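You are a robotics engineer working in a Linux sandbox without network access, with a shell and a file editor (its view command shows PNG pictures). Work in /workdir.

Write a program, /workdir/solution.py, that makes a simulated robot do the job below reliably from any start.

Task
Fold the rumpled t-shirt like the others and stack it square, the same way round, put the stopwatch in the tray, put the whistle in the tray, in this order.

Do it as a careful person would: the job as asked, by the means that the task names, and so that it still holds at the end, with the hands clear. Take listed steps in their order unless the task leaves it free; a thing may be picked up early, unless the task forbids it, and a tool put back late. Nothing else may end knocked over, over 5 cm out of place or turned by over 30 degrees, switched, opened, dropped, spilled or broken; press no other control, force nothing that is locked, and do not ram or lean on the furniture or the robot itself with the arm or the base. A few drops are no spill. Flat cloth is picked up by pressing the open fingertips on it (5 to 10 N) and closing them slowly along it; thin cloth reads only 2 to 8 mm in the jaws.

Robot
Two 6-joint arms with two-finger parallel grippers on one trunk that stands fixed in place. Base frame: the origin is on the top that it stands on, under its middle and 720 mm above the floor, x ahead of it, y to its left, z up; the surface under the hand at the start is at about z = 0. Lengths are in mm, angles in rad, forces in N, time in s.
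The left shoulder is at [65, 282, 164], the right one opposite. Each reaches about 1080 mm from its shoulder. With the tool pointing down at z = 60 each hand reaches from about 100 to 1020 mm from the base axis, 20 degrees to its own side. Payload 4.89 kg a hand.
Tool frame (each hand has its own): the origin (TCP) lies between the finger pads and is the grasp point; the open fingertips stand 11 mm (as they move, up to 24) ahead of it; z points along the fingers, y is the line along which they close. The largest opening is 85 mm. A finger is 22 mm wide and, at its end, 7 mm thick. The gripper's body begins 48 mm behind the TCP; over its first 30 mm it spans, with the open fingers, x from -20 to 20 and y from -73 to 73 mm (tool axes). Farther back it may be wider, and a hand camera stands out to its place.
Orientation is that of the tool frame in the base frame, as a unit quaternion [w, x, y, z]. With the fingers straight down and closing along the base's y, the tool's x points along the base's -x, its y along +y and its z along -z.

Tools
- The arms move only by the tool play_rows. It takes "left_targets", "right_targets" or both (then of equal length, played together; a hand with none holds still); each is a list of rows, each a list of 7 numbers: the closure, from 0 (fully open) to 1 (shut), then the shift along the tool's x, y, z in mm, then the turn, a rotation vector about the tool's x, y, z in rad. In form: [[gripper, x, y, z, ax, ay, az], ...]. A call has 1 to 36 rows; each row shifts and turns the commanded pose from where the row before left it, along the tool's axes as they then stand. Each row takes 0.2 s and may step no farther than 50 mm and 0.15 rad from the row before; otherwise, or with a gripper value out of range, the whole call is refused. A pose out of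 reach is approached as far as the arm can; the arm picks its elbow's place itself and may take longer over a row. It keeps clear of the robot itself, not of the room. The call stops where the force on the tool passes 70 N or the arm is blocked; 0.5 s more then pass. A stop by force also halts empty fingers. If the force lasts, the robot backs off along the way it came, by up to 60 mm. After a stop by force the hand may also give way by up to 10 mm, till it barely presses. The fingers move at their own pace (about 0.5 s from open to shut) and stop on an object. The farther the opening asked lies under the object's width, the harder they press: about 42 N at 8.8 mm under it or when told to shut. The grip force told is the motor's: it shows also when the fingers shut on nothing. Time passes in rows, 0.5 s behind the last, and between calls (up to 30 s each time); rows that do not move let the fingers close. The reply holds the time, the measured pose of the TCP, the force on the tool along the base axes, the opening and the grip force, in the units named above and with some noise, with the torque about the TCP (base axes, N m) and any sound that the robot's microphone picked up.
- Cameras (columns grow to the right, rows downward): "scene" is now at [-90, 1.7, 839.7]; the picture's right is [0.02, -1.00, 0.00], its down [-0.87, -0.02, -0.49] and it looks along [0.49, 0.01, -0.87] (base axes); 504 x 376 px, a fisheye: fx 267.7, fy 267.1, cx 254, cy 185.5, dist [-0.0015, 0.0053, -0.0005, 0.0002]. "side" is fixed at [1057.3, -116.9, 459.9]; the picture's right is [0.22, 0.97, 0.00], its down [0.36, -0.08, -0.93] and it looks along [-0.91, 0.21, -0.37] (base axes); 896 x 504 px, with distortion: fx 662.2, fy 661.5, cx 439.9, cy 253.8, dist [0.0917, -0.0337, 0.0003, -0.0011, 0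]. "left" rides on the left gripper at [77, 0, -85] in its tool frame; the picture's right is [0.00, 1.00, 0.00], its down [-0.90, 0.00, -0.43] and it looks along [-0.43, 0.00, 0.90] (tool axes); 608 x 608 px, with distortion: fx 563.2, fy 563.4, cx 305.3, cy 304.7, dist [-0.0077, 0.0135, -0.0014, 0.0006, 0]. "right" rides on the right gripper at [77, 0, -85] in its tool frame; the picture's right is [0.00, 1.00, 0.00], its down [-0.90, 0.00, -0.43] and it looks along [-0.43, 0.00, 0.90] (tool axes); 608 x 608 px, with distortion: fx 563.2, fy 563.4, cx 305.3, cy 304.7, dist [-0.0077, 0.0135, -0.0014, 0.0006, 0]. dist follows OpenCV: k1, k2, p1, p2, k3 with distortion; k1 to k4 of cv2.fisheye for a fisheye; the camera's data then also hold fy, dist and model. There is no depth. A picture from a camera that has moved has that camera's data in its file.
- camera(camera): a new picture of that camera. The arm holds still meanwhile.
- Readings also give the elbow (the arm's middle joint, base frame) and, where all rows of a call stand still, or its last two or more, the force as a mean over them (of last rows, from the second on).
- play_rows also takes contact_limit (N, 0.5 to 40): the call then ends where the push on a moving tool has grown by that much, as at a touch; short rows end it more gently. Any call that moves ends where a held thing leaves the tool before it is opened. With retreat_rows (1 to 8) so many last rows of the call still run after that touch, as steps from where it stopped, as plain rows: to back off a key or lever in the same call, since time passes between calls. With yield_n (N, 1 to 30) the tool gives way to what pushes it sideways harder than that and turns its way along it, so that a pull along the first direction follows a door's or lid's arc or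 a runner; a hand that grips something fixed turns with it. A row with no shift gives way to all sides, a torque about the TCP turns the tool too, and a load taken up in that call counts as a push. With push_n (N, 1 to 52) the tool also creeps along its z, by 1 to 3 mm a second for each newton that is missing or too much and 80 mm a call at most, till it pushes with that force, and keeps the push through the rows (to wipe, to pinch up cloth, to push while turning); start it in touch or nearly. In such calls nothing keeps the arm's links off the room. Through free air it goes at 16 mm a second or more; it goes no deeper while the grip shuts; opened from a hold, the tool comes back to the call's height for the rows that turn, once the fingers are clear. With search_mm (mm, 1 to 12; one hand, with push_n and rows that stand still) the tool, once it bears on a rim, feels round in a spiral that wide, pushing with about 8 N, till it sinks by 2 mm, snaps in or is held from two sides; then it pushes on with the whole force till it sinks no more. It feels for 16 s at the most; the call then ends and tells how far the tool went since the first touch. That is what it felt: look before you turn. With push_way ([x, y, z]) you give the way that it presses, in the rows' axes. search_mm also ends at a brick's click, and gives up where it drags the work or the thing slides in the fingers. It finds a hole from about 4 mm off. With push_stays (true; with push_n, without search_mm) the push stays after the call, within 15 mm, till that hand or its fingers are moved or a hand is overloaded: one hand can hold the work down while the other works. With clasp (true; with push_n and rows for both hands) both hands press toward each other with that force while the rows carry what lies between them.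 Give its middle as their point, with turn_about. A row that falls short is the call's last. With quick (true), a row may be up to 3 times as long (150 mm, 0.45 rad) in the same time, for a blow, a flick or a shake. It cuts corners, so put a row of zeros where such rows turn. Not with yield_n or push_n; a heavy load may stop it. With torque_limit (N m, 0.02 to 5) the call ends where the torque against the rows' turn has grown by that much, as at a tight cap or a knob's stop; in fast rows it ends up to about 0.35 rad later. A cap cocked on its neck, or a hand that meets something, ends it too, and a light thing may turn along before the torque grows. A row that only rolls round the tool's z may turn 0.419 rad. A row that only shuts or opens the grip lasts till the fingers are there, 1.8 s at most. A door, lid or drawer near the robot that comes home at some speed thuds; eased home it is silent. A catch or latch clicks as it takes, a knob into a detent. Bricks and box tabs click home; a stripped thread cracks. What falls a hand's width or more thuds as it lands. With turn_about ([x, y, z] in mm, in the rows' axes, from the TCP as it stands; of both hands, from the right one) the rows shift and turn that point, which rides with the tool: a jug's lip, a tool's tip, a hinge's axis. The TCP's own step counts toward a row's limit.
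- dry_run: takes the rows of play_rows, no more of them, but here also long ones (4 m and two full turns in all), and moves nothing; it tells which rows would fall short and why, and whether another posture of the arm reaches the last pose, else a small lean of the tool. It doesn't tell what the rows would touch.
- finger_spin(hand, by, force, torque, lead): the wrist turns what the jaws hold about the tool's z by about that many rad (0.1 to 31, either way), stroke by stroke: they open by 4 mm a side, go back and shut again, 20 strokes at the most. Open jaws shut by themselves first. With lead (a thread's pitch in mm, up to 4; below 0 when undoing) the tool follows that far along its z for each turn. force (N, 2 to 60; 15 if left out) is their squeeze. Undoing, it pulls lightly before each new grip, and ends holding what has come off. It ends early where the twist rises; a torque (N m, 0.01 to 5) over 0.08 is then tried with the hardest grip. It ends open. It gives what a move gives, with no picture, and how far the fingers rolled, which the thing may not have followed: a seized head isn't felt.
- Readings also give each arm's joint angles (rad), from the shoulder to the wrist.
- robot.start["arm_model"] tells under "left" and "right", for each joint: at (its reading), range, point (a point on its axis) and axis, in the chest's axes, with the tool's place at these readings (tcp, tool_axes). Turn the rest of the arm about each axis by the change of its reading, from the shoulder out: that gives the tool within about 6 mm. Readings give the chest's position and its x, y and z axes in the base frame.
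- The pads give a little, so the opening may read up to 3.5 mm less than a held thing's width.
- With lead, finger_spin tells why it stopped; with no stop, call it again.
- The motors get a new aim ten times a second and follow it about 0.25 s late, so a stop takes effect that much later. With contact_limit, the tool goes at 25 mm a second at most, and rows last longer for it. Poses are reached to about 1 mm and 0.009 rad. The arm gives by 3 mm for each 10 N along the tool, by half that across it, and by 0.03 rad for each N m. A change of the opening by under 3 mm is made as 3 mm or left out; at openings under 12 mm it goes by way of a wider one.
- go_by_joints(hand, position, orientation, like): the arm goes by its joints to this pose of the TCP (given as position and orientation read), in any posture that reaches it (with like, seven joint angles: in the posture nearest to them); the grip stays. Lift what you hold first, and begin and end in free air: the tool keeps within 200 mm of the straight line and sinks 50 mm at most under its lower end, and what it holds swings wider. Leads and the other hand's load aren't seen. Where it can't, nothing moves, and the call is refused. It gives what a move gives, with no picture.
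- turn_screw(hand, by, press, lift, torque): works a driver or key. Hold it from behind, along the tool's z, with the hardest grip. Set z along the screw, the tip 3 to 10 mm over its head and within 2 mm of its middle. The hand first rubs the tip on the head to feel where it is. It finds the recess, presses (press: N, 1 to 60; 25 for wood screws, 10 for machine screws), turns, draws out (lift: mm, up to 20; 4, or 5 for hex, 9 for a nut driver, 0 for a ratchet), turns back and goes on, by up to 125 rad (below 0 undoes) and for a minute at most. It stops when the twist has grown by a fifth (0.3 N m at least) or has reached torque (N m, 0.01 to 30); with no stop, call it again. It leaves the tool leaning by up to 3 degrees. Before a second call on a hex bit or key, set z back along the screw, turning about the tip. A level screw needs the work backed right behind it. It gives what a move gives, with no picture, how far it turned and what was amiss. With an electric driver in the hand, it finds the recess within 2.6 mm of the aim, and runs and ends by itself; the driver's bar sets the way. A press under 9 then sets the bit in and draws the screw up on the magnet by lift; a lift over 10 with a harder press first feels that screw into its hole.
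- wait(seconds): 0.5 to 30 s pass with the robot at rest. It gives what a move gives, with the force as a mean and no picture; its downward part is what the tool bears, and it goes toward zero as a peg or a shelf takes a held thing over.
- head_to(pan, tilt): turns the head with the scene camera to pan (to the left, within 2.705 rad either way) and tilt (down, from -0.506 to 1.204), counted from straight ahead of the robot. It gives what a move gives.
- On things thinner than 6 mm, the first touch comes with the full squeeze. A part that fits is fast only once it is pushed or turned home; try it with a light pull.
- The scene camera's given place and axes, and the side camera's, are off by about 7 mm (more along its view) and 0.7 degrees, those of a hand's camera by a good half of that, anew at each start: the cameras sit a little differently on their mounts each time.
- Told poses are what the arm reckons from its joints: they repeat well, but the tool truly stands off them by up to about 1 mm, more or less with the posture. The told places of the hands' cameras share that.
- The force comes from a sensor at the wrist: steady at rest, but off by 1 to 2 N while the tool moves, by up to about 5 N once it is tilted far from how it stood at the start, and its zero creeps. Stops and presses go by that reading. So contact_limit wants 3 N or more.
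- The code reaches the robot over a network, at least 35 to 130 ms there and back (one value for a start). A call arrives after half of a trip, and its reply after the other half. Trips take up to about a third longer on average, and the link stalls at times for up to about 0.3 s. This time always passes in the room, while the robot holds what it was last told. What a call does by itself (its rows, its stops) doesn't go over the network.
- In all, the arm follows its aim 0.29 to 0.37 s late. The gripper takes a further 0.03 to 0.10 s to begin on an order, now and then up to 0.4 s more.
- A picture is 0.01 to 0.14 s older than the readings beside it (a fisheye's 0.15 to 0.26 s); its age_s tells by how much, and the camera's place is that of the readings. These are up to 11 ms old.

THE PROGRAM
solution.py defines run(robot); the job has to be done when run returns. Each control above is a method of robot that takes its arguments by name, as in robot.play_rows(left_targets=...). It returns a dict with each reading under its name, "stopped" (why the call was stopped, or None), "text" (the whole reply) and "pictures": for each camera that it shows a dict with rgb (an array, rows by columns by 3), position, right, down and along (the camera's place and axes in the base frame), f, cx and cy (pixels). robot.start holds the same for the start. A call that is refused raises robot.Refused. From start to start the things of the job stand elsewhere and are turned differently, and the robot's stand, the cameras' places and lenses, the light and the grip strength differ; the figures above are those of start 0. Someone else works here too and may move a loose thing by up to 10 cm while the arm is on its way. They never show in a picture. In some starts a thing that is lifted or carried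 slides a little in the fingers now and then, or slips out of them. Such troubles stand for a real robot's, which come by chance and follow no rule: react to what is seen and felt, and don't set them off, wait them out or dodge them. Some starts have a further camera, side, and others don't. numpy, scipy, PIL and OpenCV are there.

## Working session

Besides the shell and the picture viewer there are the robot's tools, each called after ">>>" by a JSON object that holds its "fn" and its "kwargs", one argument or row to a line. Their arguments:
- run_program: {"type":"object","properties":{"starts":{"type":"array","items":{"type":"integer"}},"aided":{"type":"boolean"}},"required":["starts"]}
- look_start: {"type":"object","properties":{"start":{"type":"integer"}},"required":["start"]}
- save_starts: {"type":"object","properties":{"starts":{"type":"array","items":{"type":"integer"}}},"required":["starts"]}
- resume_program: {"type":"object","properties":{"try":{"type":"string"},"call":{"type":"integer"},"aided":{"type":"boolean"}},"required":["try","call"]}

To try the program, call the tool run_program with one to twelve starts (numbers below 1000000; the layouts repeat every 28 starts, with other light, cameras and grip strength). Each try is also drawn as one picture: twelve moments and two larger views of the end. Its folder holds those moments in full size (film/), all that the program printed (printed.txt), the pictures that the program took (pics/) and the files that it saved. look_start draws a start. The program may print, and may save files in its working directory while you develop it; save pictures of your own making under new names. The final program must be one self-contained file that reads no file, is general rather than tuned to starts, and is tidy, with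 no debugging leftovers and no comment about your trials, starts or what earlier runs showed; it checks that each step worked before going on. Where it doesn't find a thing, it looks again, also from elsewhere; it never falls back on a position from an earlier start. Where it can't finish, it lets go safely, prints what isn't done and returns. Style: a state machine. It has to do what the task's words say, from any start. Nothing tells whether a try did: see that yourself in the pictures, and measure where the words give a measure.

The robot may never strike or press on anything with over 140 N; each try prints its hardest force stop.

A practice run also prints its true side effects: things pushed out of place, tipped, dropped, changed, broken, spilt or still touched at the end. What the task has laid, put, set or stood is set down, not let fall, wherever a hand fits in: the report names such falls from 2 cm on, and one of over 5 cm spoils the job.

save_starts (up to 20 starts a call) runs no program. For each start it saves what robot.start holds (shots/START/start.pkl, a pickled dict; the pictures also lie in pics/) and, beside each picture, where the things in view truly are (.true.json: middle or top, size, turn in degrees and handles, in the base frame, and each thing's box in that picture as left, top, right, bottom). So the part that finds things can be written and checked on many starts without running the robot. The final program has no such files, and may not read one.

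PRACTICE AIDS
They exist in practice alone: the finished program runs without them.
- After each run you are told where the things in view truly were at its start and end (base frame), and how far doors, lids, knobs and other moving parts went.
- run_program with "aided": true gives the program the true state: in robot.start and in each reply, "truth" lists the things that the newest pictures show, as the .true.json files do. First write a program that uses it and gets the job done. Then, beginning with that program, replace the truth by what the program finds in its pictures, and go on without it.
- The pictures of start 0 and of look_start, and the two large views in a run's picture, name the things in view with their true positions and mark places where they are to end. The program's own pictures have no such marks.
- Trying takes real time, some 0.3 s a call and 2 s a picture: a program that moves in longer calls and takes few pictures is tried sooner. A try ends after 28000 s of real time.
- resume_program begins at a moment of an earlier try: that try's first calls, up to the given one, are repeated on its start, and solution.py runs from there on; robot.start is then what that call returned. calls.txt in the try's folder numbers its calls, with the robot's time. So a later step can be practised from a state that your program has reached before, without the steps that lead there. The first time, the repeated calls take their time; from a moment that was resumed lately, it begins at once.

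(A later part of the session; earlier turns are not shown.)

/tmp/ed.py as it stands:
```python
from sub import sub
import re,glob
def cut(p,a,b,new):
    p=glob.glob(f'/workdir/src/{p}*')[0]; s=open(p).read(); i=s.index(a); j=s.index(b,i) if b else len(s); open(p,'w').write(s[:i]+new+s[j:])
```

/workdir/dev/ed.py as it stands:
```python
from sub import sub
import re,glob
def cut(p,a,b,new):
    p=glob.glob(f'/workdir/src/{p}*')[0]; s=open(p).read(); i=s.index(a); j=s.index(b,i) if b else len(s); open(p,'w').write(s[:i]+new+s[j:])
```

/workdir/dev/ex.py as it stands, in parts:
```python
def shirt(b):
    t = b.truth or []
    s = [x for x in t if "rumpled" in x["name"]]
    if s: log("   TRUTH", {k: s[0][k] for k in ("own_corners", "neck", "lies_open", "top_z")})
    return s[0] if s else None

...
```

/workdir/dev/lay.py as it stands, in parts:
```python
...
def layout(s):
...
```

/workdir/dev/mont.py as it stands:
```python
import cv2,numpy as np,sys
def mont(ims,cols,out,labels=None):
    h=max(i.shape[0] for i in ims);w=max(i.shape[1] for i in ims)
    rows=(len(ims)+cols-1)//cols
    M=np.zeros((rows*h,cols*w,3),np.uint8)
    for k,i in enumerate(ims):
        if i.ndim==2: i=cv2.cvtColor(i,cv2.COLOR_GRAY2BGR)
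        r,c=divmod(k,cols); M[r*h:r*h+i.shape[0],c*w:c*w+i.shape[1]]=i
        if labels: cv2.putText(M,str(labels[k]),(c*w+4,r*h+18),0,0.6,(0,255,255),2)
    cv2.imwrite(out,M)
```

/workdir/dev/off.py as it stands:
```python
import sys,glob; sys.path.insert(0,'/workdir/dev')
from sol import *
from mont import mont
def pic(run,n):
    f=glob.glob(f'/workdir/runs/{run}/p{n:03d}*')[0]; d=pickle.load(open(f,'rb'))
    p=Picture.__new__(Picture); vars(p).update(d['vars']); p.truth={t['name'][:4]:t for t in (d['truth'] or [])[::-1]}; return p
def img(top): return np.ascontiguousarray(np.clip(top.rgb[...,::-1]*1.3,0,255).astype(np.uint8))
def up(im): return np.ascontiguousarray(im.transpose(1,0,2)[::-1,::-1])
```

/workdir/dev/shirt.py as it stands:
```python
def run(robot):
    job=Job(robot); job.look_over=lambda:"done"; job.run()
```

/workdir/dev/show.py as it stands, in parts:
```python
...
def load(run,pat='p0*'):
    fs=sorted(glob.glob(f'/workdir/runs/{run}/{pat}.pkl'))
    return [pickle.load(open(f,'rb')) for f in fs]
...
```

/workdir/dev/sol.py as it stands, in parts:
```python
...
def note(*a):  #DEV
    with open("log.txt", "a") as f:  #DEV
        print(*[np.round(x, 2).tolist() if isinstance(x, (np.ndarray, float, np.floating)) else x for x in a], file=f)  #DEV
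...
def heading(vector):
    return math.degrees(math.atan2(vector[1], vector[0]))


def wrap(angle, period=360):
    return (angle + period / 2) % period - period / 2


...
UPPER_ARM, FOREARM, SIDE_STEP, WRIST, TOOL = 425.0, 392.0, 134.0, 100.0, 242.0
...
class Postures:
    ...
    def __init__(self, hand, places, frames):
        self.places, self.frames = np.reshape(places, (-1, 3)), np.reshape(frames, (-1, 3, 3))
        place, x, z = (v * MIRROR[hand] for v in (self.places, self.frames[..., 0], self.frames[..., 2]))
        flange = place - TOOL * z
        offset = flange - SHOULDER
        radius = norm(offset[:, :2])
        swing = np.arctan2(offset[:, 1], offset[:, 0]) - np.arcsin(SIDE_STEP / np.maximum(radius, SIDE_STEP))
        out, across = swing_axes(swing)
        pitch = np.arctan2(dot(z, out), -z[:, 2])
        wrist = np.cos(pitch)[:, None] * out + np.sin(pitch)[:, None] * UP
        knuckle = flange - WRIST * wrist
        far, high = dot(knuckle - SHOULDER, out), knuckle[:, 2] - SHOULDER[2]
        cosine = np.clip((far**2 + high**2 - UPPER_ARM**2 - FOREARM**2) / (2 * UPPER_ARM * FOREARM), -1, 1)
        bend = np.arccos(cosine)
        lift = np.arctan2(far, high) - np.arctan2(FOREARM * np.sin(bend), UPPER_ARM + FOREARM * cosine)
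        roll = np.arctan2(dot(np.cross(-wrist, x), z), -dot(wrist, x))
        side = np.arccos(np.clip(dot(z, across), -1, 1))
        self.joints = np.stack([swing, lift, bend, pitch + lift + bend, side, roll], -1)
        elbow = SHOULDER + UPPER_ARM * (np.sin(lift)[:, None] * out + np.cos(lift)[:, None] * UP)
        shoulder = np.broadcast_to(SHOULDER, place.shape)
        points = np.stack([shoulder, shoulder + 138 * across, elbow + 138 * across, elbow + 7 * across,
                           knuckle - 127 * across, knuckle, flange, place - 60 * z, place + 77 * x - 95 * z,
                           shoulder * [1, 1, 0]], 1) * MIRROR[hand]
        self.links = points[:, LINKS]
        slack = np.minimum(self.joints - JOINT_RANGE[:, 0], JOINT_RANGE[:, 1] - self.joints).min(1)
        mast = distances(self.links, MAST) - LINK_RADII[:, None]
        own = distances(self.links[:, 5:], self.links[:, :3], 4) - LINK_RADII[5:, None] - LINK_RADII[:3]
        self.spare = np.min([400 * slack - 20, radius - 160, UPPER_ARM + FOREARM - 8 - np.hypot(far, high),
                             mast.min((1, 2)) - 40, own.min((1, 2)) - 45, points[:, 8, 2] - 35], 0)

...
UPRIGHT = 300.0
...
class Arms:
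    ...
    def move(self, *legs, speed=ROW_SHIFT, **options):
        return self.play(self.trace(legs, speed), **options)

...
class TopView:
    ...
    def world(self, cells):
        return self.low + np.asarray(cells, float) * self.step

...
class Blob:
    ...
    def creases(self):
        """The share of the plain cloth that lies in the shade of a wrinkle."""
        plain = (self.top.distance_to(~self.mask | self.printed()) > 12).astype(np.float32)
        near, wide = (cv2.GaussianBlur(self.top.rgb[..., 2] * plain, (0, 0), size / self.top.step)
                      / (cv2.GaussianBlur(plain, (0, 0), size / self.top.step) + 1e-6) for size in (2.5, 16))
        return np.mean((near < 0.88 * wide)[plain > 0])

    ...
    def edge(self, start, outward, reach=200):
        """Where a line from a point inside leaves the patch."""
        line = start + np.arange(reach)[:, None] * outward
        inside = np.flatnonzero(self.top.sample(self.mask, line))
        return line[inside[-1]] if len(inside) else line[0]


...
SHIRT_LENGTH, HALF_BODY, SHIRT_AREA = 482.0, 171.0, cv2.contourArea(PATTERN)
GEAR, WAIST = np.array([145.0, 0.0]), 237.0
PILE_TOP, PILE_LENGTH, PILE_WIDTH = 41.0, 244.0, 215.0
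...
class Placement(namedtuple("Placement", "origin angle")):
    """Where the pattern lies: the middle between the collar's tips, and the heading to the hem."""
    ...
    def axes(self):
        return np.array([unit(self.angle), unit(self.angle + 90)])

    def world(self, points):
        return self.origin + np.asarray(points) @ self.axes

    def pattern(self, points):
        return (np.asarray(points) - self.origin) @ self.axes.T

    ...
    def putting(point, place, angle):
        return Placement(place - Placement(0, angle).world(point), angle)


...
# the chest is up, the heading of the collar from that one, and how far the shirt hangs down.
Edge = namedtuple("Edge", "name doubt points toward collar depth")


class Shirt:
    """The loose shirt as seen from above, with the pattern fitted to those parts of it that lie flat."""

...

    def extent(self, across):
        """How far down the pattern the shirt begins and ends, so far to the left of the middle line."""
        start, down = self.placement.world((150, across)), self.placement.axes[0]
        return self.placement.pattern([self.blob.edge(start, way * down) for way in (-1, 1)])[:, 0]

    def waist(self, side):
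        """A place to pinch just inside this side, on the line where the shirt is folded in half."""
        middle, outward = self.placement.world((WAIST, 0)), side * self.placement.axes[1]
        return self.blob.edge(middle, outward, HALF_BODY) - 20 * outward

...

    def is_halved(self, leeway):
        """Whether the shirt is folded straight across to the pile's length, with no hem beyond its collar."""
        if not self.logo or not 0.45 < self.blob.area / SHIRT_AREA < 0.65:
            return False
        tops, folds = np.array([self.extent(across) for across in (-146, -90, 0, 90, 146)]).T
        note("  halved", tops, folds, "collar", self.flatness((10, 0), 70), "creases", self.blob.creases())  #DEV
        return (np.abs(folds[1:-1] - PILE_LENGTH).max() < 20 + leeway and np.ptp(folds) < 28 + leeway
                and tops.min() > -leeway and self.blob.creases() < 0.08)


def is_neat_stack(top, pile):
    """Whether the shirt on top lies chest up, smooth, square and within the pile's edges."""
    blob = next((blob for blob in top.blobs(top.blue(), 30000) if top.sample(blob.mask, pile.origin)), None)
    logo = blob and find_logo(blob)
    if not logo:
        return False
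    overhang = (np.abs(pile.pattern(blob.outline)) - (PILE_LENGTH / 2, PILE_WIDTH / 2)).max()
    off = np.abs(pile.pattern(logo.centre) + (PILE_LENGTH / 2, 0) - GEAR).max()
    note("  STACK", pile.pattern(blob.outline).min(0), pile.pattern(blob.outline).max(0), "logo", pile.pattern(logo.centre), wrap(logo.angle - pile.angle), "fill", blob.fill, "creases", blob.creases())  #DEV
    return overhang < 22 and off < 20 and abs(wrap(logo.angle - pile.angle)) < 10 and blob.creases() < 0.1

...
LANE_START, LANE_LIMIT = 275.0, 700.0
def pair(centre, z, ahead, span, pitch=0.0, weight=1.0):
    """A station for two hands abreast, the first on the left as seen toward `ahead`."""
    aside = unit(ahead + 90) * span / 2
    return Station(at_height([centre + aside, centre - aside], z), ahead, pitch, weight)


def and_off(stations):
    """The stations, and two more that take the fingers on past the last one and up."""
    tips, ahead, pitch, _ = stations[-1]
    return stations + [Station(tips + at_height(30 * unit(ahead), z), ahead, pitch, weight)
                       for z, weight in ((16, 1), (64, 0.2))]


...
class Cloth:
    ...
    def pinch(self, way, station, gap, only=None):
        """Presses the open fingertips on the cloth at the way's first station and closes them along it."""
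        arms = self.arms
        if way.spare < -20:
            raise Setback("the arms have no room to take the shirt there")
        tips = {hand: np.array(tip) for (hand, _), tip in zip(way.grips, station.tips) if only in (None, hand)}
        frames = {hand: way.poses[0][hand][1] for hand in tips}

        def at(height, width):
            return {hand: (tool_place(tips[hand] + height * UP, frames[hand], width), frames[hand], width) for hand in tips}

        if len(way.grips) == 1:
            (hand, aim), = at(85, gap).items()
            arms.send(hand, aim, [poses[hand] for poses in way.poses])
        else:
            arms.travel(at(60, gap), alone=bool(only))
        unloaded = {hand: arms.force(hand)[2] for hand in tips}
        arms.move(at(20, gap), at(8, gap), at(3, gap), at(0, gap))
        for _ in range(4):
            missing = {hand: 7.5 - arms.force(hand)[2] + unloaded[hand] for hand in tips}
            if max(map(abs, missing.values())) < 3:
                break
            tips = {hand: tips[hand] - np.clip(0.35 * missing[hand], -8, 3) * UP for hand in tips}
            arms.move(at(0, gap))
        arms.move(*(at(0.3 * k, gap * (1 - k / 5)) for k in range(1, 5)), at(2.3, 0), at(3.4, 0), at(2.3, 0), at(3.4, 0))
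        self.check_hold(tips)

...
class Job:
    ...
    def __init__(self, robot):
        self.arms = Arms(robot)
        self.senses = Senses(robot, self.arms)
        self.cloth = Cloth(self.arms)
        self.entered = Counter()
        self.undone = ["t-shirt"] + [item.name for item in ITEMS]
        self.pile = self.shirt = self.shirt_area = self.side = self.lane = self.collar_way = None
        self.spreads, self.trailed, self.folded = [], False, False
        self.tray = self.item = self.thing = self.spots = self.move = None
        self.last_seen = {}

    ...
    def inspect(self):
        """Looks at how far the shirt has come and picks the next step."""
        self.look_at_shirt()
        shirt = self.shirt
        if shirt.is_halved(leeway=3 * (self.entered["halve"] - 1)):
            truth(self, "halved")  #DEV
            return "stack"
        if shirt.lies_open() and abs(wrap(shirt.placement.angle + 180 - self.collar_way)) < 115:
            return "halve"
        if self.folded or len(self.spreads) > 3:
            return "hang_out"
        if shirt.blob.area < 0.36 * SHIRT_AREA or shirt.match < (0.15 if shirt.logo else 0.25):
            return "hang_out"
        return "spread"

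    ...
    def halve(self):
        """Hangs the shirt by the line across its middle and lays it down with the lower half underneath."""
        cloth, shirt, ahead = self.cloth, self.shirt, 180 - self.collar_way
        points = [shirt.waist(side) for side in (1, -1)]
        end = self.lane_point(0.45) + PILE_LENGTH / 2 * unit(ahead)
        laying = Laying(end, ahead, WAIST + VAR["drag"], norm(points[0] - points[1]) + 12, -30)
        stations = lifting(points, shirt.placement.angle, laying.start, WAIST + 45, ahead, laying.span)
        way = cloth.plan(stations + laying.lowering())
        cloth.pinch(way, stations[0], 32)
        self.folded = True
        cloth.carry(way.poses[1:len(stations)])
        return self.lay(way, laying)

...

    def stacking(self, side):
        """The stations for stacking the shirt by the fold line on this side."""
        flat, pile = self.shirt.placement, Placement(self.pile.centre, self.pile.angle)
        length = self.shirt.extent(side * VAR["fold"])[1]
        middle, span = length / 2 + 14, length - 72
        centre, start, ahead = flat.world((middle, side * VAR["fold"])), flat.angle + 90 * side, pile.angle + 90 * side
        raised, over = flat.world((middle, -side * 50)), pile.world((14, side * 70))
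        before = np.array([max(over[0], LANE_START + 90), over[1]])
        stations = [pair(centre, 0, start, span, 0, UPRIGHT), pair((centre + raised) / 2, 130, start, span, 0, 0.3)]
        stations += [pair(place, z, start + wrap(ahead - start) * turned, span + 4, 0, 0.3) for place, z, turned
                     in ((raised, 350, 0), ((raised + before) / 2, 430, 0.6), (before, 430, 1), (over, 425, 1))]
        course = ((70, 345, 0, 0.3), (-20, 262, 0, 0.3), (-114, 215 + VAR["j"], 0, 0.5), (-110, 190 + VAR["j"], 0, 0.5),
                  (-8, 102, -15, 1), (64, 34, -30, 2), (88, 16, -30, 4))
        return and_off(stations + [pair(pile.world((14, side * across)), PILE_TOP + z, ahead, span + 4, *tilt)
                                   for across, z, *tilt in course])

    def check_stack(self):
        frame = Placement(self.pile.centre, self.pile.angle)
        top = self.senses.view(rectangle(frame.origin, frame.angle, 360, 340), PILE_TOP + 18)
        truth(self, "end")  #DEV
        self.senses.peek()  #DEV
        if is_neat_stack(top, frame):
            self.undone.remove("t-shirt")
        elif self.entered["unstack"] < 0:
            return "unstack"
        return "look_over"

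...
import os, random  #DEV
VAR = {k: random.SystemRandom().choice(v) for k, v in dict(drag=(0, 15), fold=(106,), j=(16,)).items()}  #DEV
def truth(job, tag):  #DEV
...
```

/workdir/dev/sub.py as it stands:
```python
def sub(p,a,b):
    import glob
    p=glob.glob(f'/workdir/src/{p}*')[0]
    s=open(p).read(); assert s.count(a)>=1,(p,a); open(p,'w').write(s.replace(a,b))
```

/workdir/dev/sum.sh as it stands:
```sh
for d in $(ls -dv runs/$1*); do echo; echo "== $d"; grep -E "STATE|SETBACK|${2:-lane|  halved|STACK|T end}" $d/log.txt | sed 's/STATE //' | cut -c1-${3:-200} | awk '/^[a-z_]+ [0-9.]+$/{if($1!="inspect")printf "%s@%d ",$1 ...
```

```bash
cd /workdir; PYTHONPATH=dev python3 - <<'E'
from ed import *
cut('p4','    def extent(self, across):','    def waist(','')
cut('p4','    def is_halved(self, leeway):','def is_neat_stack','''    def as_halved(self, leeway):
        """The shirt's measures if it is folded straight across to about the pile's length, else None."""
        if not self.logo or not 0.42 < self.blob.area / SHIRT_AREA < 0.65 or self.blob.creases() > 0.08:
            return None

        def ends(placement, way):
            starts = placement.world([(150, across) for across in (-110, -55, 0, 55, 110)])
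            return np.array([self.blob.edge(start, way * placement.axes[0]) for start in starts])

        fold = ends(self.placement, 1)
        square = Placement.putting((100, 0), self.placement.world((100, 0)), heading(fold[-1] - fold[0]) - 90)
        tops, folds = (square.pattern(ends(square, way))[:, 0] for way in (-1, 1))
        note("  halved", tops, folds, "turn", wrap(square.angle - self.placement.angle), wrap(square.angle - self.logo.angle), "creases", self.blob.creases())  #DEV
        straight = np.ptp(folds) < 14 + leeway and abs(wrap(square.angle - self.placement.angle)) < 11
        sized = abs(folds.mean() - tops.min() - PILE_LENGTH) < 22 + leeway and tops.min() > -12 - leeway and tops.max() < 45
        return Halved(square, tops.min(), folds.mean()) if straight and sized else None


''')
sub('p4','''Edge = namedtuple("Edge", "name doubt points toward collar depth")
''','''Edge = namedtuple("Edge", "name doubt points toward collar depth")

# The shirt folded in half: the pattern set square to the fold, and how far down it the top and the fold are.
Halved = namedtuple("Halved", "placement top fold")
''')
sub('p6','''        if shirt.is_halved(leeway=3 * (self.entered["halve"] - 1)):
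''','''        self.halved = shirt.as_halved(leeway=3 * (self.entered["halve"] - 1))
        if self.halved:
''')
sub('p6','self.pile = self.shirt = self.shirt_area','self.pile = self.shirt = self.halved = self.shirt_area')
cut('p6','    def stacking(self, side):','    def check_stack','''    def stacking(self, side):
        """The stations for stacking the shirt by the fold line on this side."""
        flat, top, fold = self.halved
        middle, span = fold / 2 + 14, fold - 72
        pile = Placement.putting(((top + fold) / 2 - middle, 0), self.pile.centre, self.pile.angle)
        centre, start, ahead = flat.world((middle, side * SIDE_FOLD)), flat.angle + 90 * side, pile.angle + 90 * side
        raised, over = flat.world((middle, -side * 50)), pile.world((0, side * 70))
        before = np.array([max(over[0], LANE_START + 90), over[1]])
        stations = [pair(centre, 0, start, span, 0, UPRIGHT), pair((centre + raised) / 2, 130, start, span, 0, 0.3)]
        stations += [pair(place, z, start + wrap(ahead - start) * turned, span + 4, 0, 0.3) for place, z, turned
                     in ((raised, 350, 0), ((raised + before) / 2, 430, 0.6), (before, 430, 1), (over, 425, 1))]
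        course = ((70, 345, 0, 0.3), (-20, 262, 0, 0.3), (-114, 231, 0, 0.5), (-110, 206, 0, 0.5),
                  (-8, 102, -15, 1), (64, 34, -30, 2), (88, 16, -30, 4))
        return and_off(stations + [pair(pile.world((0, side * across)), PILE_TOP + z, ahead, span + 4, *tilt)
                                   for across, z, *tilt in course])

''')
sub('p4','GEAR, WAIST = np.array([145.0, 0.0]), 237.0','GEAR, WAIST, SIDE_FOLD = np.array([145.0, 0.0]), 238.0, 106.0')
sub('p5','''        arms.move(*(at(0.3 * k, gap * (1 - k / 5)) for k in range(1, 5)), at(2.3, 0), at(3.4, 0), at(2.3, 0), at(3.4, 0))
''','''        shares = np.linspace(0, 1, max(5, math.ceil(gap / 8.5)) + 1)[1:-1]
        arms.move(*(at(1.5 * share, gap * (1 - share)) for share in shares), at(2.3, 0), at(3.4, 0), at(2.3, 0), at(3.4, 0))
''')
sub('p1','UPPER_ARM + FOREARM - 8 - np.hypot(far, high),','UPPER_ARM + FOREARM - 8 - np.hypot(far, np.maximum(high, 190)),')
sub('p6','WAIST + VAR["drag"]','WAIST + 8')
sub('p9','dict(drag=(0, 15), fold=(106,), j=(16,))','dict()')
E
python3 dev/build.py dev/shirt.py; cat dev/fake.py; cat /tmp/d.py; cat dev/lay.py
```

```text
1527 lines
"""A kinematic stand-in for the robot, to catch slips of the pen offline."""
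import sys; sys.path.insert(0,'/workdir/dev')
from sol import *
import sol
class Fake:
    class Refused(Exception): pass
    def __init__(s,start):
        s.start=pickle.load(open(f'/workdir/shots/{start}/start.pkl','rb')); s.r=dict(s.start); s.r['stopped']=None; s.r['text']=''
        s.scene=Picture('scene',s.start['pictures']['scene'],Arms(s)); s.worst=200
    def play_rows(s,**k):
        r=dict(s.r); P={}
        n=len(k.get('left_targets') or k['right_targets']); assert n<=36
        for h in HANDS:
            p=np.array(r[h+'_position']); w,x,y,z=r[h+'_orientation']; R=Rotation.from_quat([x,y,z,w]); P[h]=[]
            for row in k.get(h+'_targets',[[None,0,0,0,0,0,0]]*n):
                assert norm(row[1:4])<=50 and norm(row[4:])<=0.15,row
                p=p+R.apply(row[1:4]); R=R*Rotation.from_rotvec(row[4:]); P[h].append((p,R.as_matrix()))
                if row[0] is not None: r[h+'_opening']=max(4,85*(1-row[0]))
            x,y,z,w=R.as_quat(); r[h+'_position']=p; r[h+'_orientation']=[w,x,y,z]
            low=p[2]-tool_place(np.zeros(3),R.as_matrix(),r[h+'_opening'])[2]
            r[h+'_contact_force']=[0,0,max(0,(2-low)*3.3)]
        a,b=(Postures(h,[x[0] for x in P[h]],[x[1] for x in P[h]]) for h in HANDS)
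        w=[a.spare.min(),b.spare.min(),(distances(a.links,b.links)-LINK_RADII[:,None]-LINK_RADII).min()-42]
        if min(w)<0: note('   TIGHT',np.array(w))
        r['time']=round(r['time']+0.2*n+0.7,1); s.r=r; return r
    def head_to(s,pan,tilt):
        s.r=dict(s.r); s.r['head pan, tilt']=[pan,tilt]; return s.r
    def camera(s,camera):
        d=dict(s.start['pictures'][camera])
        if camera in HANDS:
            w,x,y,z=s.r[camera+'_orientation']; M=Rotation.from_quat([x,y,z,w]).as_matrix()
            d['position']=np.array(s.r[camera+'_position'])+M@CAMERA_PLACE; A=CAMERA_AXES@M.T
            d['right'],d['down'],d['along']=A
            u,v=np.meshgrid(np.arange(608),np.arange(608))
            ray=np.stack([(u-d['cx'])/d['f'],(v-d['cy'])/d['f'],u*0+1],-1)@A
            pts=d['position']+ray*((15-d['position'][2])/np.minimum(ray[...,2:],-.01))
            d['rgb']=cv2.remap(s.scene.rgb,s.scene.project(pts)[0],None,1)
        return {**s.r,'pictures':{camera:d}}
def fake_shirt(job,place,clip=(-999,999)):
    top=TopView((0,-900),(900,900),2.0,5); top.seen[:]=True; top.rgb[:]=WOOD
    q=place.pattern(top.grid[...,:2]); m=top.inside(place.world(PATTERN))&(q[...,1]>clip[0])&(q[...,1]<clip[1])
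    if clip[0]==-998: m=m&(q[...,0]<244)|(abs(q[...,1])<171)&(abs(q[...,0]-133)<111)
    if clip[0]==-997: m&=(q-(126,-268))@np.array([.777,-.63])<10
    top.rgb[m]=(30,65,125); d=norm(q-GEAR); top.rgb[(d>20)&(d<35)]=200; top.rgb[(abs(q[...,0]-195)<8)&(abs(q[...,1])<48)]=200
    job.shirt=Shirt(top.blobs(top.blue(),6000)[0]); return job.shirt
if __name__=='__main__':
    import os; os.makedirs('/tmp/f',exist_ok=True); os.chdir('/tmp/f'); os.system('rm -f *')
    for st in sys.argv[1:]:
        note('=====',st)
        j=Job(Fake(int(st)))
        def go(s):
            STATE[0]=s; j.entered[s]+=1; note('STATE',s,j.arms.reading['time']); note(' ->',getattr(j,s)())
        def pretend(c,a,clip=(-999,999)):
            def f(z=5):
                j.senses.view(j.shirt_area,z); return fake_shirt(j,Placement.putting((241,0),np.array(c),a),clip)
            j.look_at_shirt=f; go('inspect')
        try:
            go('survey'); go('inspect'); go('hang_out')
            r=180-j.collar_way; f=unit(r)
            pretend(j.laying(r,330,0,38).end-30*f+45*unit(r+90),39+r,(-997,999)); go('spread')
            c=j.shirt_area.mean(0); pretend(c,float(open('log.txt').read().split('ahead')[-1].split()[0])+180); go('halve')
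            pretend(j.lane_point(.45)+119*f,r,(-998,999)); go('stack'); go('check_stack'); go('unstack')
        except Setback as e: note('SETBACK',e)
import sys; sys.path.insert(0,'/workdir/dev')
from fake import *
import os; os.chdir('/tmp/f'); os.system('rm -f *')
job=Job(Fake(0)); job.inspect=lambda:"look_over"; job.check_grip=lambda:0; job.undone.remove("t-shirt"); STATES['look_over']=(2,'look_over'); job.run()
import json,glob
def layout(s):
    T={}
    for f in glob.glob(f'/workdir/shots/{s}/pics/*.true.json'):
        for t in json.load(open(f))['things']:
            n=t['name']
            if n=='folded team t-shirt' and t['centre'][2]<20: continue
            T[n[:4]]=t; t.setdefault('centre',t.get('top'))
    return T
```

>>> {"fn": "run_program", "kwargs": {
  "starts": [0,3,7,12,21,26],
  "aided": true
}}

```text
start 0: the program ran to its end; ended at 168 s after 69 calls; force stops 0; side effects: none; picture: runs/024_start0/film.png
truly, at the start (base frame, mm): rumpled team t-shirt middle [376.0, -319.0, 26.0], its own corners (two of the hem, then the upper outer ends) [[434.0, -306.0, 6.0], [400.0, -348.0, 2.0], [372.0, -285.0, 1.0], [353.0, -464.0, 7.0]], the middle of its top edge [330.0, -350.0, 2.0], 21% lying open; stopwatch middle [206.0, 53.0, 10.0], turned 140.0 degrees; match tray top [214.0, 258.0, 4.0], turned -89.0 degrees; whistle middle [421.0, 385.0, 9.0], turned -13.0 degrees; folded team t-shirt middle [493.0, 163.0, 31.0], turned 107.0 degrees; folded team t-shirt middle [484.0, 150.0, 10.0], turned 104.0 degrees; tray middle [214.0, 258.0, 15.0], turned -89.0 degrees
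truly, at the end (base frame, mm): rumpled team t-shirt middle [499.0, 166.0, 54.0], its own corners (two of the hem, then the upper outer ends) [[389.0, 112.0, 43.0], [384.0, 160.0, 43.0], [492.0, 131.0, 52.0], [461.0, 200.0, 42.0]], the middle of its top edge [385.0, 123.0, 56.0], 28% lying open; stopwatch middle [206.0, 53.0, 10.0], turned 140.0 degrees; match tray top [214.0, 258.0, 4.0], turned -89.0 degrees; whistle middle [421.0, 385.0, 9.0], turned -13.0 degrees; folded team t-shirt middle [493.0, 163.0, 31.0], turned 107.0 degrees; folded team t-shirt middle [484.0, 150.0, 10.0], turned 104.0 degrees; tray middle [214.0, 258.0, 15.0], turned -89.0 degrees
Not done: the stopwatch isn't in the tray
Not done: the whistle isn't in the tray

start 3: the program ran to its end; ended at 169 s after 69 calls; force stops 0; side effects: none; picture: runs/024_start3/film.png
truly, at the start (base frame, mm): rumpled team t-shirt middle [352.0, -155.0, 26.0], its own corners (two of the hem, then the upper outer ends) [[405.0, -128.0, 6.0], [382.0, -177.0, 2.0], [339.0, -123.0, 1.0], [365.0, -301.0, 7.0]], the middle of its top edge [315.0, -197.0, 2.0], 21% lying open; stopwatch middle [95.0, 99.0, 10.0], turned 172.0 degrees; match tray top [246.0, 340.0, 4.0], turned 88.0 degrees; whistle middle [397.0, 486.0, 9.0], turned -125.0 degrees; folded team t-shirt middle [526.0, 261.0, 31.0], turned 93.0 degrees; folded team t-shirt middle [517.0, 256.0, 10.0], turned 90.0 degrees
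truly, at the end (base frame, mm): rumpled team t-shirt middle [544.0, 259.0, 53.0], its own corners (two of the hem, then the upper outer ends) [[420.0, 223.0, 43.0], [425.0, 274.0, 43.0], [526.0, 218.0, 42.0], [524.0, 278.0, 55.0]], the middle of its top edge [428.0, 256.0, 49.0], 27% lying open; stopwatch middle [95.0, 99.0, 10.0], turned 172.0 degrees; match tray top [246.0, 340.0, 4.0], turned 88.0 degrees; whistle middle [397.0, 486.0, 9.0], turned -125.0 degrees; folded team t-shirt middle [526.0, 261.0, 31.0], turned 93.0 degrees; folded team t-shirt middle [517.0, 256.0, 10.0], turned 90.0 degrees; tray middle [246.0, 340.0, 15.0], turned 88.0 degrees
Not done: the stopwatch isn't in the tray
Not done: the whistle isn't in the tray

start 7: the program ran to its end; ended at 160 s after 71 calls; force stops 0; side effects: none; picture: runs/024_start7/film.png
truly, at the start (base frame, mm): rumpled team t-shirt middle [389.0, 18.0, 26.0], its own corners (two of the hem, then the upper outer ends) [[432.0, 59.0, 6.0], [424.0, 6.0, 2.0], [368.0, 46.0, 1.0], [442.0, -118.0, 7.0]], the middle of its top edge [365.0, -32.0, 2.0], 21% lying open; stopwatch middle [235.0, 397.0, 10.0], turned -121.0 degrees; match tray top [226.0, 622.0, 4.0], turned 19.0 degrees; whistle middle [480.0, 640.0, 9.0], turned 28.0 degrees; tray middle [226.0, 622.0, 15.0], turned 19.0 degrees
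truly, at the end (base frame, mm): rumpled team t-shirt middle [510.0, 372.0, 54.0], its own corners (two of the hem, then the upper outer ends) [[383.0, 397.0, 43.0], [420.0, 434.0, 43.0], [493.0, 341.0, 42.0], [490.0, 398.0, 59.0]], the middle of its top edge [402.0, 425.0, 52.0], 29% lying open; stopwatch middle [235.0, 397.0, 10.0], turned -121.0 degrees; match tray top [226.0, 622.0, 4.0], turned 19.0 degrees; whistle middle [480.0, 640.0, 9.0], turned 28.0 degrees; folded team t-shirt middle [495.0, 384.0, 31.0], turned 67.0 degrees; folded team t-shirt middle [485.0, 380.0, 10.0], turned 64.0 degrees
Not done: the stopwatch isn't in the tray
Not done: the whistle isn't in the tray

start 12: the program ran to its end; ended at 159 s after 70 calls; force stops 0; side effects: none; picture: runs/024_start12/film.png
truly, at the start (base frame, mm): rumpled team t-shirt middle [354.0, -302.0, 26.0], its own corners (two of the hem, then the upper outer ends) [[409.0, -279.0, 6.0], [383.0, -326.0, 2.0], [345.0, -269.0, 1.0], [355.0, -448.0, 7.0]], the middle of its top edge [314.0, -340.0, 2.0], 20% lying open; stopwatch middle [235.0, -83.0, 10.0], turned 60.0 degrees; match tray top [235.0, 335.0, 4.0], turned 76.0 degrees; whistle middle [399.0, 381.0, 9.0], turned 39.0 degrees; folded team t-shirt middle [504.0, 125.0, 31.0], turned 98.0 degrees; folded team t-shirt middle [492.0, 114.0, 10.0], turned 96.0 degrees; tray middle [235.0, 335.0, 15.0], turned 76.0 degrees
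truly, at the end (base frame, mm): rumpled team t-shirt middle [507.0, 132.0, 54.0], its own corners (two of the hem, then the upper outer ends) [[386.0, 90.0, 40.0], [391.0, 171.0, 43.0], [455.0, 184.0, 48.0], [491.0, 163.0, 46.0]], the middle of its top edge [398.0, 103.0, 57.0], 28% lying open; stopwatch middle [235.0, -83.0, 10.0], turned 60.0 degrees; match tray top [235.0, 335.0, 4.0], turned 76.0 degrees; whistle middle [399.0, 381.0, 9.0], turned 39.0 degrees; folded team t-shirt middle [504.0, 125.0, 31.0], turned 98.0 degrees; folded team t-shirt middle [492.0, 114.0, 10.0], turned 96.0 degrees; tray middle [235.0, 335.0, 15.0], turned 76.0 degrees
Not done: the stopwatch isn't in the tray
Not done: the whistle isn't in the tray

start 21: the program ran to its end; ended at 157 s after 69 calls; force stops 0; side effects: none; picture: runs/024_start21/film.png
truly, at the start (base frame, mm): rumpled team t-shirt middle [399.0, -196.0, 26.0], its own corners (two of the hem, then the upper outer ends) [[453.0, -171.0, 6.0], [429.0, -219.0, 2.0], [388.0, -163.0, 1.0], [407.0, -342.0, 7.0]], the middle of its top edge [361.0, -236.0, 2.0], 20% lying open; stopwatch middle [119.0, 62.0, 10.0], turned 70.0 degrees; match tray top [208.0, 227.0, 4.0], turned 4.0 degrees; whistle middle [340.0, 378.0, 9.0], turned -169.0 degrees; folded team t-shirt middle [499.0, 71.0, 31.0], turned 99.0 degrees; folded team t-shirt middle [488.0, 59.0, 10.0], turned 96.0 degrees
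truly, at the end (base frame, mm): rumpled team t-shirt middle [516.0, 72.0, 54.0], its own corners (two of the hem, then the upper outer ends) [[416.0, 54.0, 43.0], [385.0, 119.0, 43.0], [505.0, 48.0, 57.0], [512.0, 104.0, 42.0]], the middle of its top edge [404.0, 36.0, 58.0], 28% lying open; stopwatch middle [119.0, 62.0, 10.0], turned 70.0 degrees; match tray top [208.0, 227.0, 4.0], turned 4.0 degrees; whistle middle [340.0, 378.0, 9.0], turned -169.0 degrees; folded team t-shirt middle [499.0, 71.0, 31.0], turned 99.0 degrees; folded team t-shirt middle [488.0, 59.0, 10.0], turned 96.0 degrees; tray middle [208.0, 227.0, 15.0], turned 4.0 degrees
Not done: the stopwatch isn't in the tray
Not done: the whistle isn't in the tray

start 26: the program ran to its end; ended at 161 s after 70 calls; force stops 0; side effects: none; picture: runs/024_start26/film.png
truly, at the start (base frame, mm): rumpled team t-shirt middle [308.0, -240.0, 26.0], its own corners (two of the hem, then the upper outer ends) [[366.0, -227.0, 6.0], [332.0, -269.0, 2.0], [304.0, -206.0, 1.0], [283.0, -384.0, 7.0]], the middle of its top edge [262.0, -271.0, 2.0], 20% lying open; stopwatch middle [206.0, -65.0, 10.0], turned 98.0 degrees; match tray top [209.0, 219.0, 4.0], turned 126.0 degrees; whistle middle [340.0, 362.0, 9.0], turned 105.0 degrees; folded team t-shirt middle [501.0, 176.0, 31.0], turned 85.0 degrees; folded team t-shirt middle [492.0, 178.0, 10.0], turned 82.0 degrees
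truly, at the end (base frame, mm): rumpled team t-shirt middle [508.0, 185.0, 53.0], its own corners (two of the hem, then the upper outer ends) [[396.0, 193.0, 43.0], [396.0, 281.0, 35.0], [499.0, 159.0, 50.0], [488.0, 225.0, 42.0]], the middle of its top edge [389.0, 185.0, 58.0], 28% lying open; stopwatch middle [206.0, -65.0, 10.0], turned 98.0 degrees; match tray top [209.0, 219.0, 4.0], turned 126.0 degrees; whistle middle [340.0, 362.0, 9.0], turned 105.0 degrees; folded team t-shirt middle [501.0, 176.0, 31.0], turned 85.0 degrees; folded team t-shirt middle [492.0, 178.0, 10.0], turned 82.0 degrees; tray middle [209.0, 219.0, 15.0], turned 126.0 degrees
Not done: the stopwatch isn't in the tray
Not done: the whistle isn't in the tray
```

```bash
cd /workdir; sh dev/sum.sh 024 'halved \[|lane|STATE|SETBACK|T end|STACK|  spread' 260; python3 dev/st.py 024 side
```

```text
== runs/024_start0
survey@0   lane -269.0 edge 684.0 {}
hang_out@5 spread@68   spread top [[554.88, -550.55, 0.0], [300.5, -255.72, 0.0]] from 220.79 ahead 180
halve@103   halved [22.0, 4.0, 18.0, 4.0, 18.0] [259.0, 261.0, 261.0, 261.0, 259.0] turn -0.26 -0.03 creases 0.01
stack@126 check_stack@161   T end hem apart 48.26 [[389, 112, 43], [384, 160, 43], [492, 131, 52], [461, 200, 42]] [385.0, 123.0, 56.0] 77.0 [[631.0, 112.0, 60.0], [583.0, 289.0, 60.0], [358.0, 225.0, 57.0], [403.0, 40.0, 52.0]]
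  STACK [-126.1, -101.85] [131.57, 106.51] logo [22.6, -6.78] -1.12 fill 0.92 creases 0.0
look_over@164 
== runs/024_start3
survey@0   lane -145.0 edge 705.0 {}
hang_out@8 spread@71   spread top [[576.87, -424.5, 0.0], [329.7, -125.1, 0.0]] from 219.54 ahead 180
halve@102   halved [8.0, 8.0, 3.0, 1.0, 1.0] [253.0, 255.0, 254.0, 254.0, 254.0] turn 0.78 0.09 creases 0.02
stack@130 check_stack@163   T end hem apart 51.24 [[420, 223, 43], [425, 274, 43], [526, 218, 42], [524, 278, 55]] [428.0, 256.0, 49.0] 82.0 [[663.0, 176.0, 64.0], [648.0, 354.0, 57.0], [407.0, 349.0, 53.0], [421.0, 157.0, 43.0]]
  STACK [-120.87, -109.05] [132.78, 102.71] logo [29.96, -0.09] 0.02 fill 0.93 creases 0.01
look_over@166 
== runs/024_start7
survey@0   lane -35.35 edge 696.0 {}
hang_out@8 spread@62   spread top [[554.54, -314.45, 0.0], [306.44, -34.32, 0.0]] from 221.53 ahead 180
halve@90   halved [15.0, 7.0, 7.0, 4.0, 4.0] [256.0, 258.0, 258.0, 255.0, 255.0] turn 3.12 0.1 creases 0.01
stack@118 check_stack@154   T end hem apart 52.33 [[383, 397, 43], [420, 434, 43], [493, 341, 42], [490, 398, 59]] [402.0, 425.0, 52.0] 82.0 [[658.0, 404.0, 66.0], [436.0, 511.0, 54.0], [351.0, 339.0, 47.0], [563.0, 241.0, 71.0]]
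  STACK [-121.13, -113.01] [141.23, 102.97] logo [26.08, -4.85] -6.67 fill 0.9 creases 0.01
look_over@157 
== runs/024_start12
survey@0   lane -404.0 edge 699.0 {}
hang_out@6 spread@55   spread left [[339.76, -446.95, 0.0], [645.26, -175.87, 0.0]] from 131.58 ahead 180
halve@90   halved [9.0, 2.0, -1.0, 2.0, 12.0] [256.0, 255.0, 254.0, 253.0, 253.0] turn 2.86 -0.59 creases 0.02
stack@118 check_stack@152   T end hem apart 81.21 [[386, 90, 40], [391, 171, 43], [455, 184, 48], [491, 163, 46]] [398.0, 103.0, 57.0] 82.0 [[631.0, 58.0, 56.0], [607.0, 237.0, 62.0], [367.0, 212.0, 51.0], [383.0, 14.0, 41.0]]
  STACK [-134.35, -108.27] [126.31, 108.99] logo [28.61, -8.87] 0.36 fill 0.91 creases 0.01
look_over@156 
== runs/024_start21
survey@0   lane -342.65 edge 678.0 {}
hang_out@6 spread@55   spread left [[316.26, -390.61, 0.0], [615.51, -119.78, 0.0]] from 132.15 ahead 180
halve@90   halved [11.0, 11.0, 9.0, 9.0, 11.0] [248.0, 250.0, 250.0, 248.0, 248.0] turn 3.9 -0.5 creases 0.03
stack@118 check_stack@152   T end hem apart 72.01 [[416, 54, 43], [385, 119, 43], [505, 48, 57], [512, 104, 42]] [404.0, 36.0, 58.0] 80.0 [[650.0, 5.0, 63.0], [600.0, 184.0, 61.0], [371.0, 154.0, 47.0], [411.0, -44.0, 44.0]]
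  STACK [-124.25, -103.43] [132.84, 109.29] logo [23.68, -5.56] 2.65 fill 0.92 creases 0.01
look_over@155 
== runs/024_start26
survey@0   lane -386.0 edge 699.0 {}
hang_out@6 spread@58   spread top [[572.99, -651.59, 0.0], [335.64, -367.39, 0.0]] from 219.87 ahead 180
halve@97   halved [19.0, 7.0, 11.0, 9.0, 11.0] [254.0, 258.0, 256.0, 254.0, 252.0] turn 5.19 3.7 creases 0.01
stack@120 check_stack@154   T end hem apart 88.36 [[396, 193, 43], [396, 281, 35], [499, 159, 50], [488, 225, 42]] [389.0, 185.0, 58.0] 82.0 [[630.0, 262.0, 60.0], [399.0, 306.0, 52.0], [371.0, 102.0, 46.0], [611.0, 84.0, 68.0]]
  STACK [-130.35, -105.91] [123.65, 114.17] logo [17.8, -11.87] -2.97 fill 0.91 creases 0.01
look_over@158 
```

View /workdir/v/a.png

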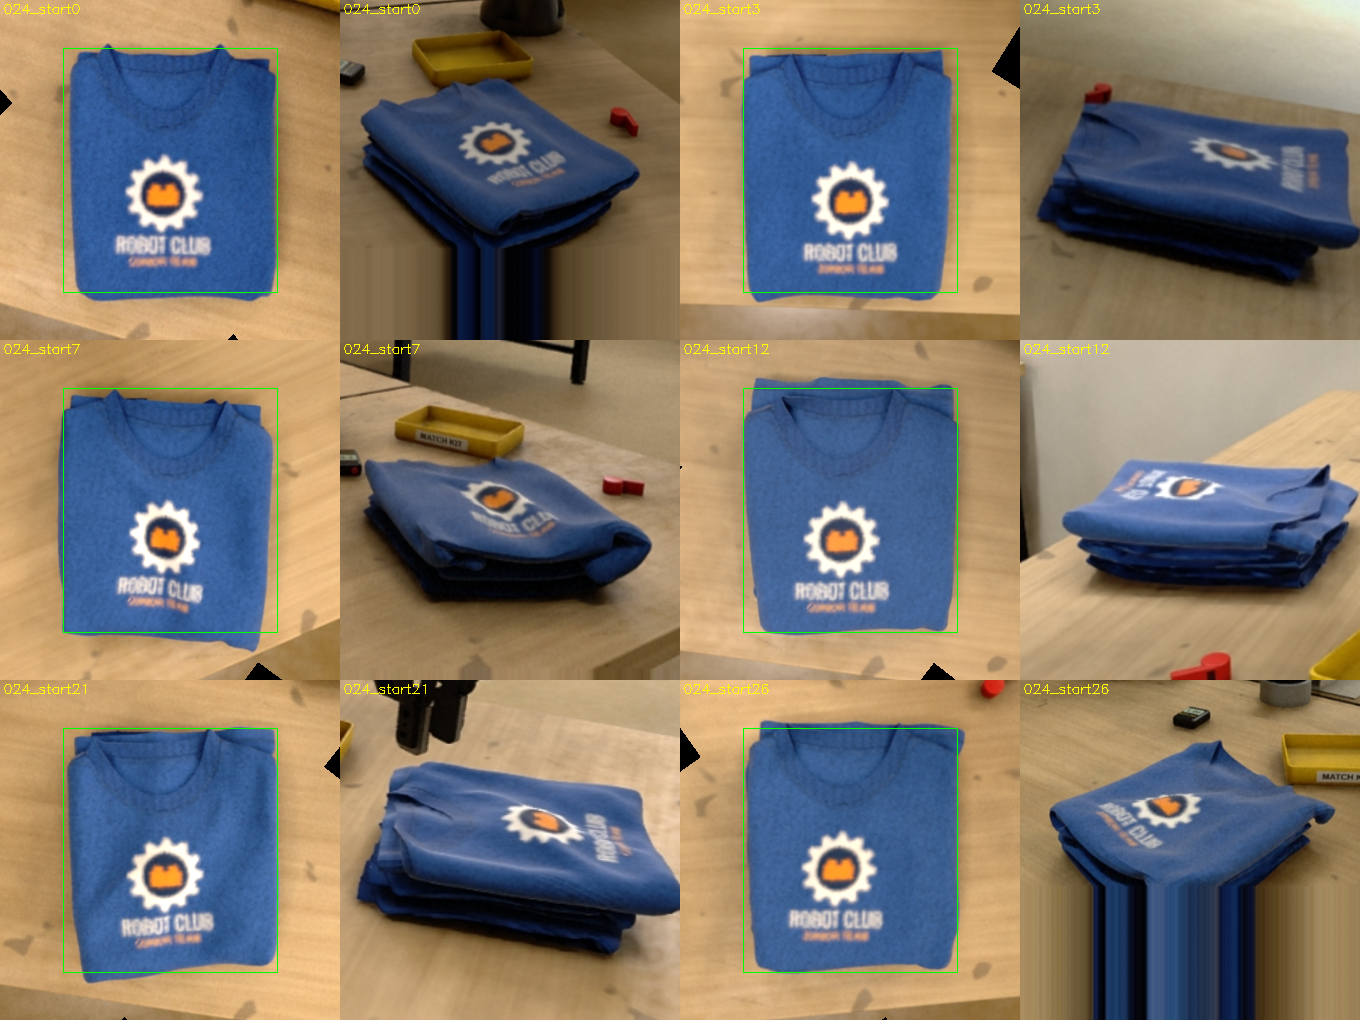

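```bash
cd /workdir; cat > dev/m.py <<'E'
"""m.py RUN[,RUN]: true stack measures in the true pile frame"""
import sys,glob,re,pickle,numpy as np,math
sys.path.insert(0,'/workdir/dev')
from lay import layout
from sol import Placement,wrap
for run in sys.argv[1].split(','):
  for d in sorted(glob.glob(f'/workdir/runs/{run}_*'),key=lambda x:int(x.split('start')[1])):
    fs=sorted(glob.glob(d+'/p*check_stack_*t.pkl'))
    if not fs: print(d[-12:],'no stack'); continue
    T=pickle.load(open(fs[-1],'rb'))['truth']
    if not T: continue
    r=[t for t in T if 'rumpled' in t['name']][0]
    L=layout(int(d.split('start')[1])%28).get('fold')
    ps=[t for t in T if 'folded' in t['name'] and t['centre'][2]>20] or [L]
    p=ps[0]
    if p is None: print('no pile'); continue
    key=[k for k in p if 'turn' in k or 'yaw' in k][0]
    F=Placement(np.array(p['centre'][:2]),p[key]-90)
    f=lambda a:np.round(F.pattern(np.array(a)[...,:2])).astype(int).tolist()
    log=open(d+'/log.txt').read()
    side=re.findall(r'stack from.*side (\S+)',log)
    C=sorted(f(r['corners']),key=lambda c:(c[0]>0,c[1]>0))
    est=re.findall(r'found pile \[(\S+), (\S+)\] (\S+)',log)[-1]
    print(d[-11:],side[-1:],'corners',C,'neck',f(r['neck']),'hem',f(r['own_corners'][:2]),'mid',f(r['centre']),'z',r['top_z'],'est',f([float(est[0]),float(est[1])]),round(wrap(float(est[2])-F.angle),1),re.findall(r'\{.*\}',log)[0])
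E
python3 dev/m.py 023,024; for s in 0 3 7 12 21 26; do grep -A9 'stack from' runs/024_start$s/log.txt | grep -E 'stack from|rows 8' | cut -c1-200; done; python3 - <<'E'
import glob,cv2,numpy as np,sys
sys.path.insert(0,'/workdir/dev')
from mont import mont
ims=[]
for k in (-2,-1):
  for s in (0,3,7,12,21,26):
    ims.append(cv2.imread(sorted(glob.glob(f'/workdir/runs/024_start{s}/d*.png'))[k]))
mont(ims,6,'/workdir/v/a.png')
import pickle
print(pickle.load(open(sorted(glob.glob('/workdir/runs/024_start0/p*check_stack_*t.pkl'))[-1],'rb'))['truth'])
E
```

```text
/023_start1 [] corners [[-114, -96], [-114, 104], [124, -98], [122, 94]] neck [-99, -4] hem [[-105, -33], [-107, 28]] mid [16, 0] z 84.0 est [-1, 0] 0.1 {'drag': 15, 'fold': 106, 'j': 16}
s/023_start4 no stack
s/023_start7 no stack
/023_start8 [] corners [[-113, -92], [-109, 101], [125, -92], [128, 99]] neck [-110, 2] hem [[-100, -29], [-95, 22]] mid [14, 4] z 83.0 est [-3, 4] 0.5 {'drag': 0, 'fold': 106, 'j': 16}
/023_start12 no stack
/023_start21 no stack
/024_start0 [] corners [[-122, -91], [-111, 99], [117, -89], [123, 94]] neck [-115, -7] hem [[-114, -18], [-105, 29]] mid [7, 1] z 77.0 est [1, -1] -0.6 {}
/024_start3 [] corners [[-110, -98], [-114, 94], [132, -92], [127, 86]] neck [-98, 0] hem [[-108, -32], [-100, 18]] mid [18, -3] z 82.0 est [3, 1] -0.9 {}
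/024_start7 [] corners [[-115, -98], [-104, 94], [118, -105], [142, 82]] neck [-102, 1] hem [[-108, -32], [-89, 17]] mid [18, -5] z 82.0 est [-5, -3] -0.6 {}
024_start12 [] corners [[-135, -93], [-124, 105], [116, -84], [118, 97]] neck [-108, -7] hem [[-122, -18], [-105, 61]] mid [4, 7] z 82.0 est [0, 2] -0.2 {}
024_start21 [] corners [[-105, -100], [-113, 102], [139, -89], [117, 96]] neck [-99, -20] hem [[-85, -4], [-105, 65]] mid [17, -2] z 80.0 est [4, -2] -0.4 {}
024_start26 [] corners [[-123, -85], [-113, 121], [118, -82], [121, 97]] neck [-112, -1] hem [[-106, 8], [-114, 95]] mid [6, 10] z 82.0 est [-2, 6] -0.4 {}
  stack from [[376.6, -166.2, 0.0], [564.8, -166.21, 0.0]]
  rows 8 t 146.3 | l [565.0, -166.0, 29.0] [-0.1, 0.6, 5.2] 7.0 | r [371.0, -167.0, 31.0] [1.0, -1.7, 2.1] 5.8
  stack from [[569.7, -252.4, 0.0], [387.7, -251.43, 0.0]]
  rows 8 t 150.6 | l [576.0, -252.0, 30.0] [0.9, 0.8, 4.8] 7.6 | r [389.0, -252.0, 29.0] [0.0, -0.5, 3.1] 8.2
  stack from [[563.21, -142.11, 0.0], [378.81, -141.59, 0.0]]
  rows 8 t 141.2 | l [375.0, -142.0, 30.0] [0.2, 0.0, 2.7] 8.2 | r [570.0, -142.0, 30.0] [-0.3, 0.1, 3.3] 7.1
  stack from [[389.28, -280.56, 0.0], [571.47, -282.92, 0.0]]
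  rows 8 t 137.5 | l [572.0, -285.0, 29.0] [0.5, -0.3, 3.3] 8.4 | r [384.0, -281.0, 30.0] [0.9, -1.4, 0.7] 6.7
  stack from [[386.59, -218.7, 0.0], [563.39, -219.07, 0.0]]
  rows 8 t 138.1 | l [569.0, -219.0, 31.0] [0.4, 0.2, 2.7] 7.9 | r [383.0, -219.0, 30.0] [0.2, 0.7, 1.7] 8.4
  stack from [[386.34, -269.62, 0.0], [569.14, -269.53, 0.0]]
  rows 8 t 140.0 | l [569.0, -271.0, 29.0] [-1.2, 0.2, 2.2] 4.4 | r [381.0, -269.0, 30.0] [1.1, 0.1, 0.7] 7.6
[{'name': 'rumpled team t-shirt', 'centre': [499.0, 166.0, 54.0], 'corners': [[631.0, 112.0, 60.0], [583.0, 289.0, 60.0], [358.0, 225.0, 57.0], [403.0, 40.0, 52.0]], 'top_z': 77.0, 'own_corners': [[389.0, 112.0, 43.0], [384.0, 160.0, 43.0], [492.0, 131.0, 52.0], [461.0, 200.0, 42.0]], 'lies_open': 0.28, 'neck': [385.0, 123.0, 56.0]}, {'name': 'stopwatch', 'centre': [206.0, 53.0, 10.0], 'size': [46.0, 64.0, 20.0], 'yaw': 140.0, 'tilt': 0, 'foot_top_z': [0.0, 20.0]}, {'name': 'match tray', 'top': [214.0, 258.0, 4.0], 'size': [154.0, 109.0], 'yaw': -89.0}, {'name': 'whistle', 'centre': [421.0, 385.0, 9.0], 'size': [45.0, 22.0, 18.0], 'yaw': -13.0, 'tilt': 0, 'foot_top_z': [0.0, 18.0]}, {'name': 'folded team t-shirt', 'centre': [493.0, 163.0, 31.0], 'size': [215.0, 244.0, 21.0], 'yaw': 107.0, 'tilt': 0, 'foot_top_z': [21.0, 41.0]}, {'name': 'folded team t-shirt', 'centre': [484.0, 150.0, 10.0], 'size': [215.0, 244.0, 21.0], 'yaw': 104.0, 'tilt': 0, 'foot_top_z': [-2.0, 22.0]}, {'name': 'tray', 'centre': [214.0, 258.0, 15.0], 'size': [160.0, 115.0, 30.0], 'yaw': -89.0, 'tilt': 0, 'foot_top_z': [0.0, 30.0]}]
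```

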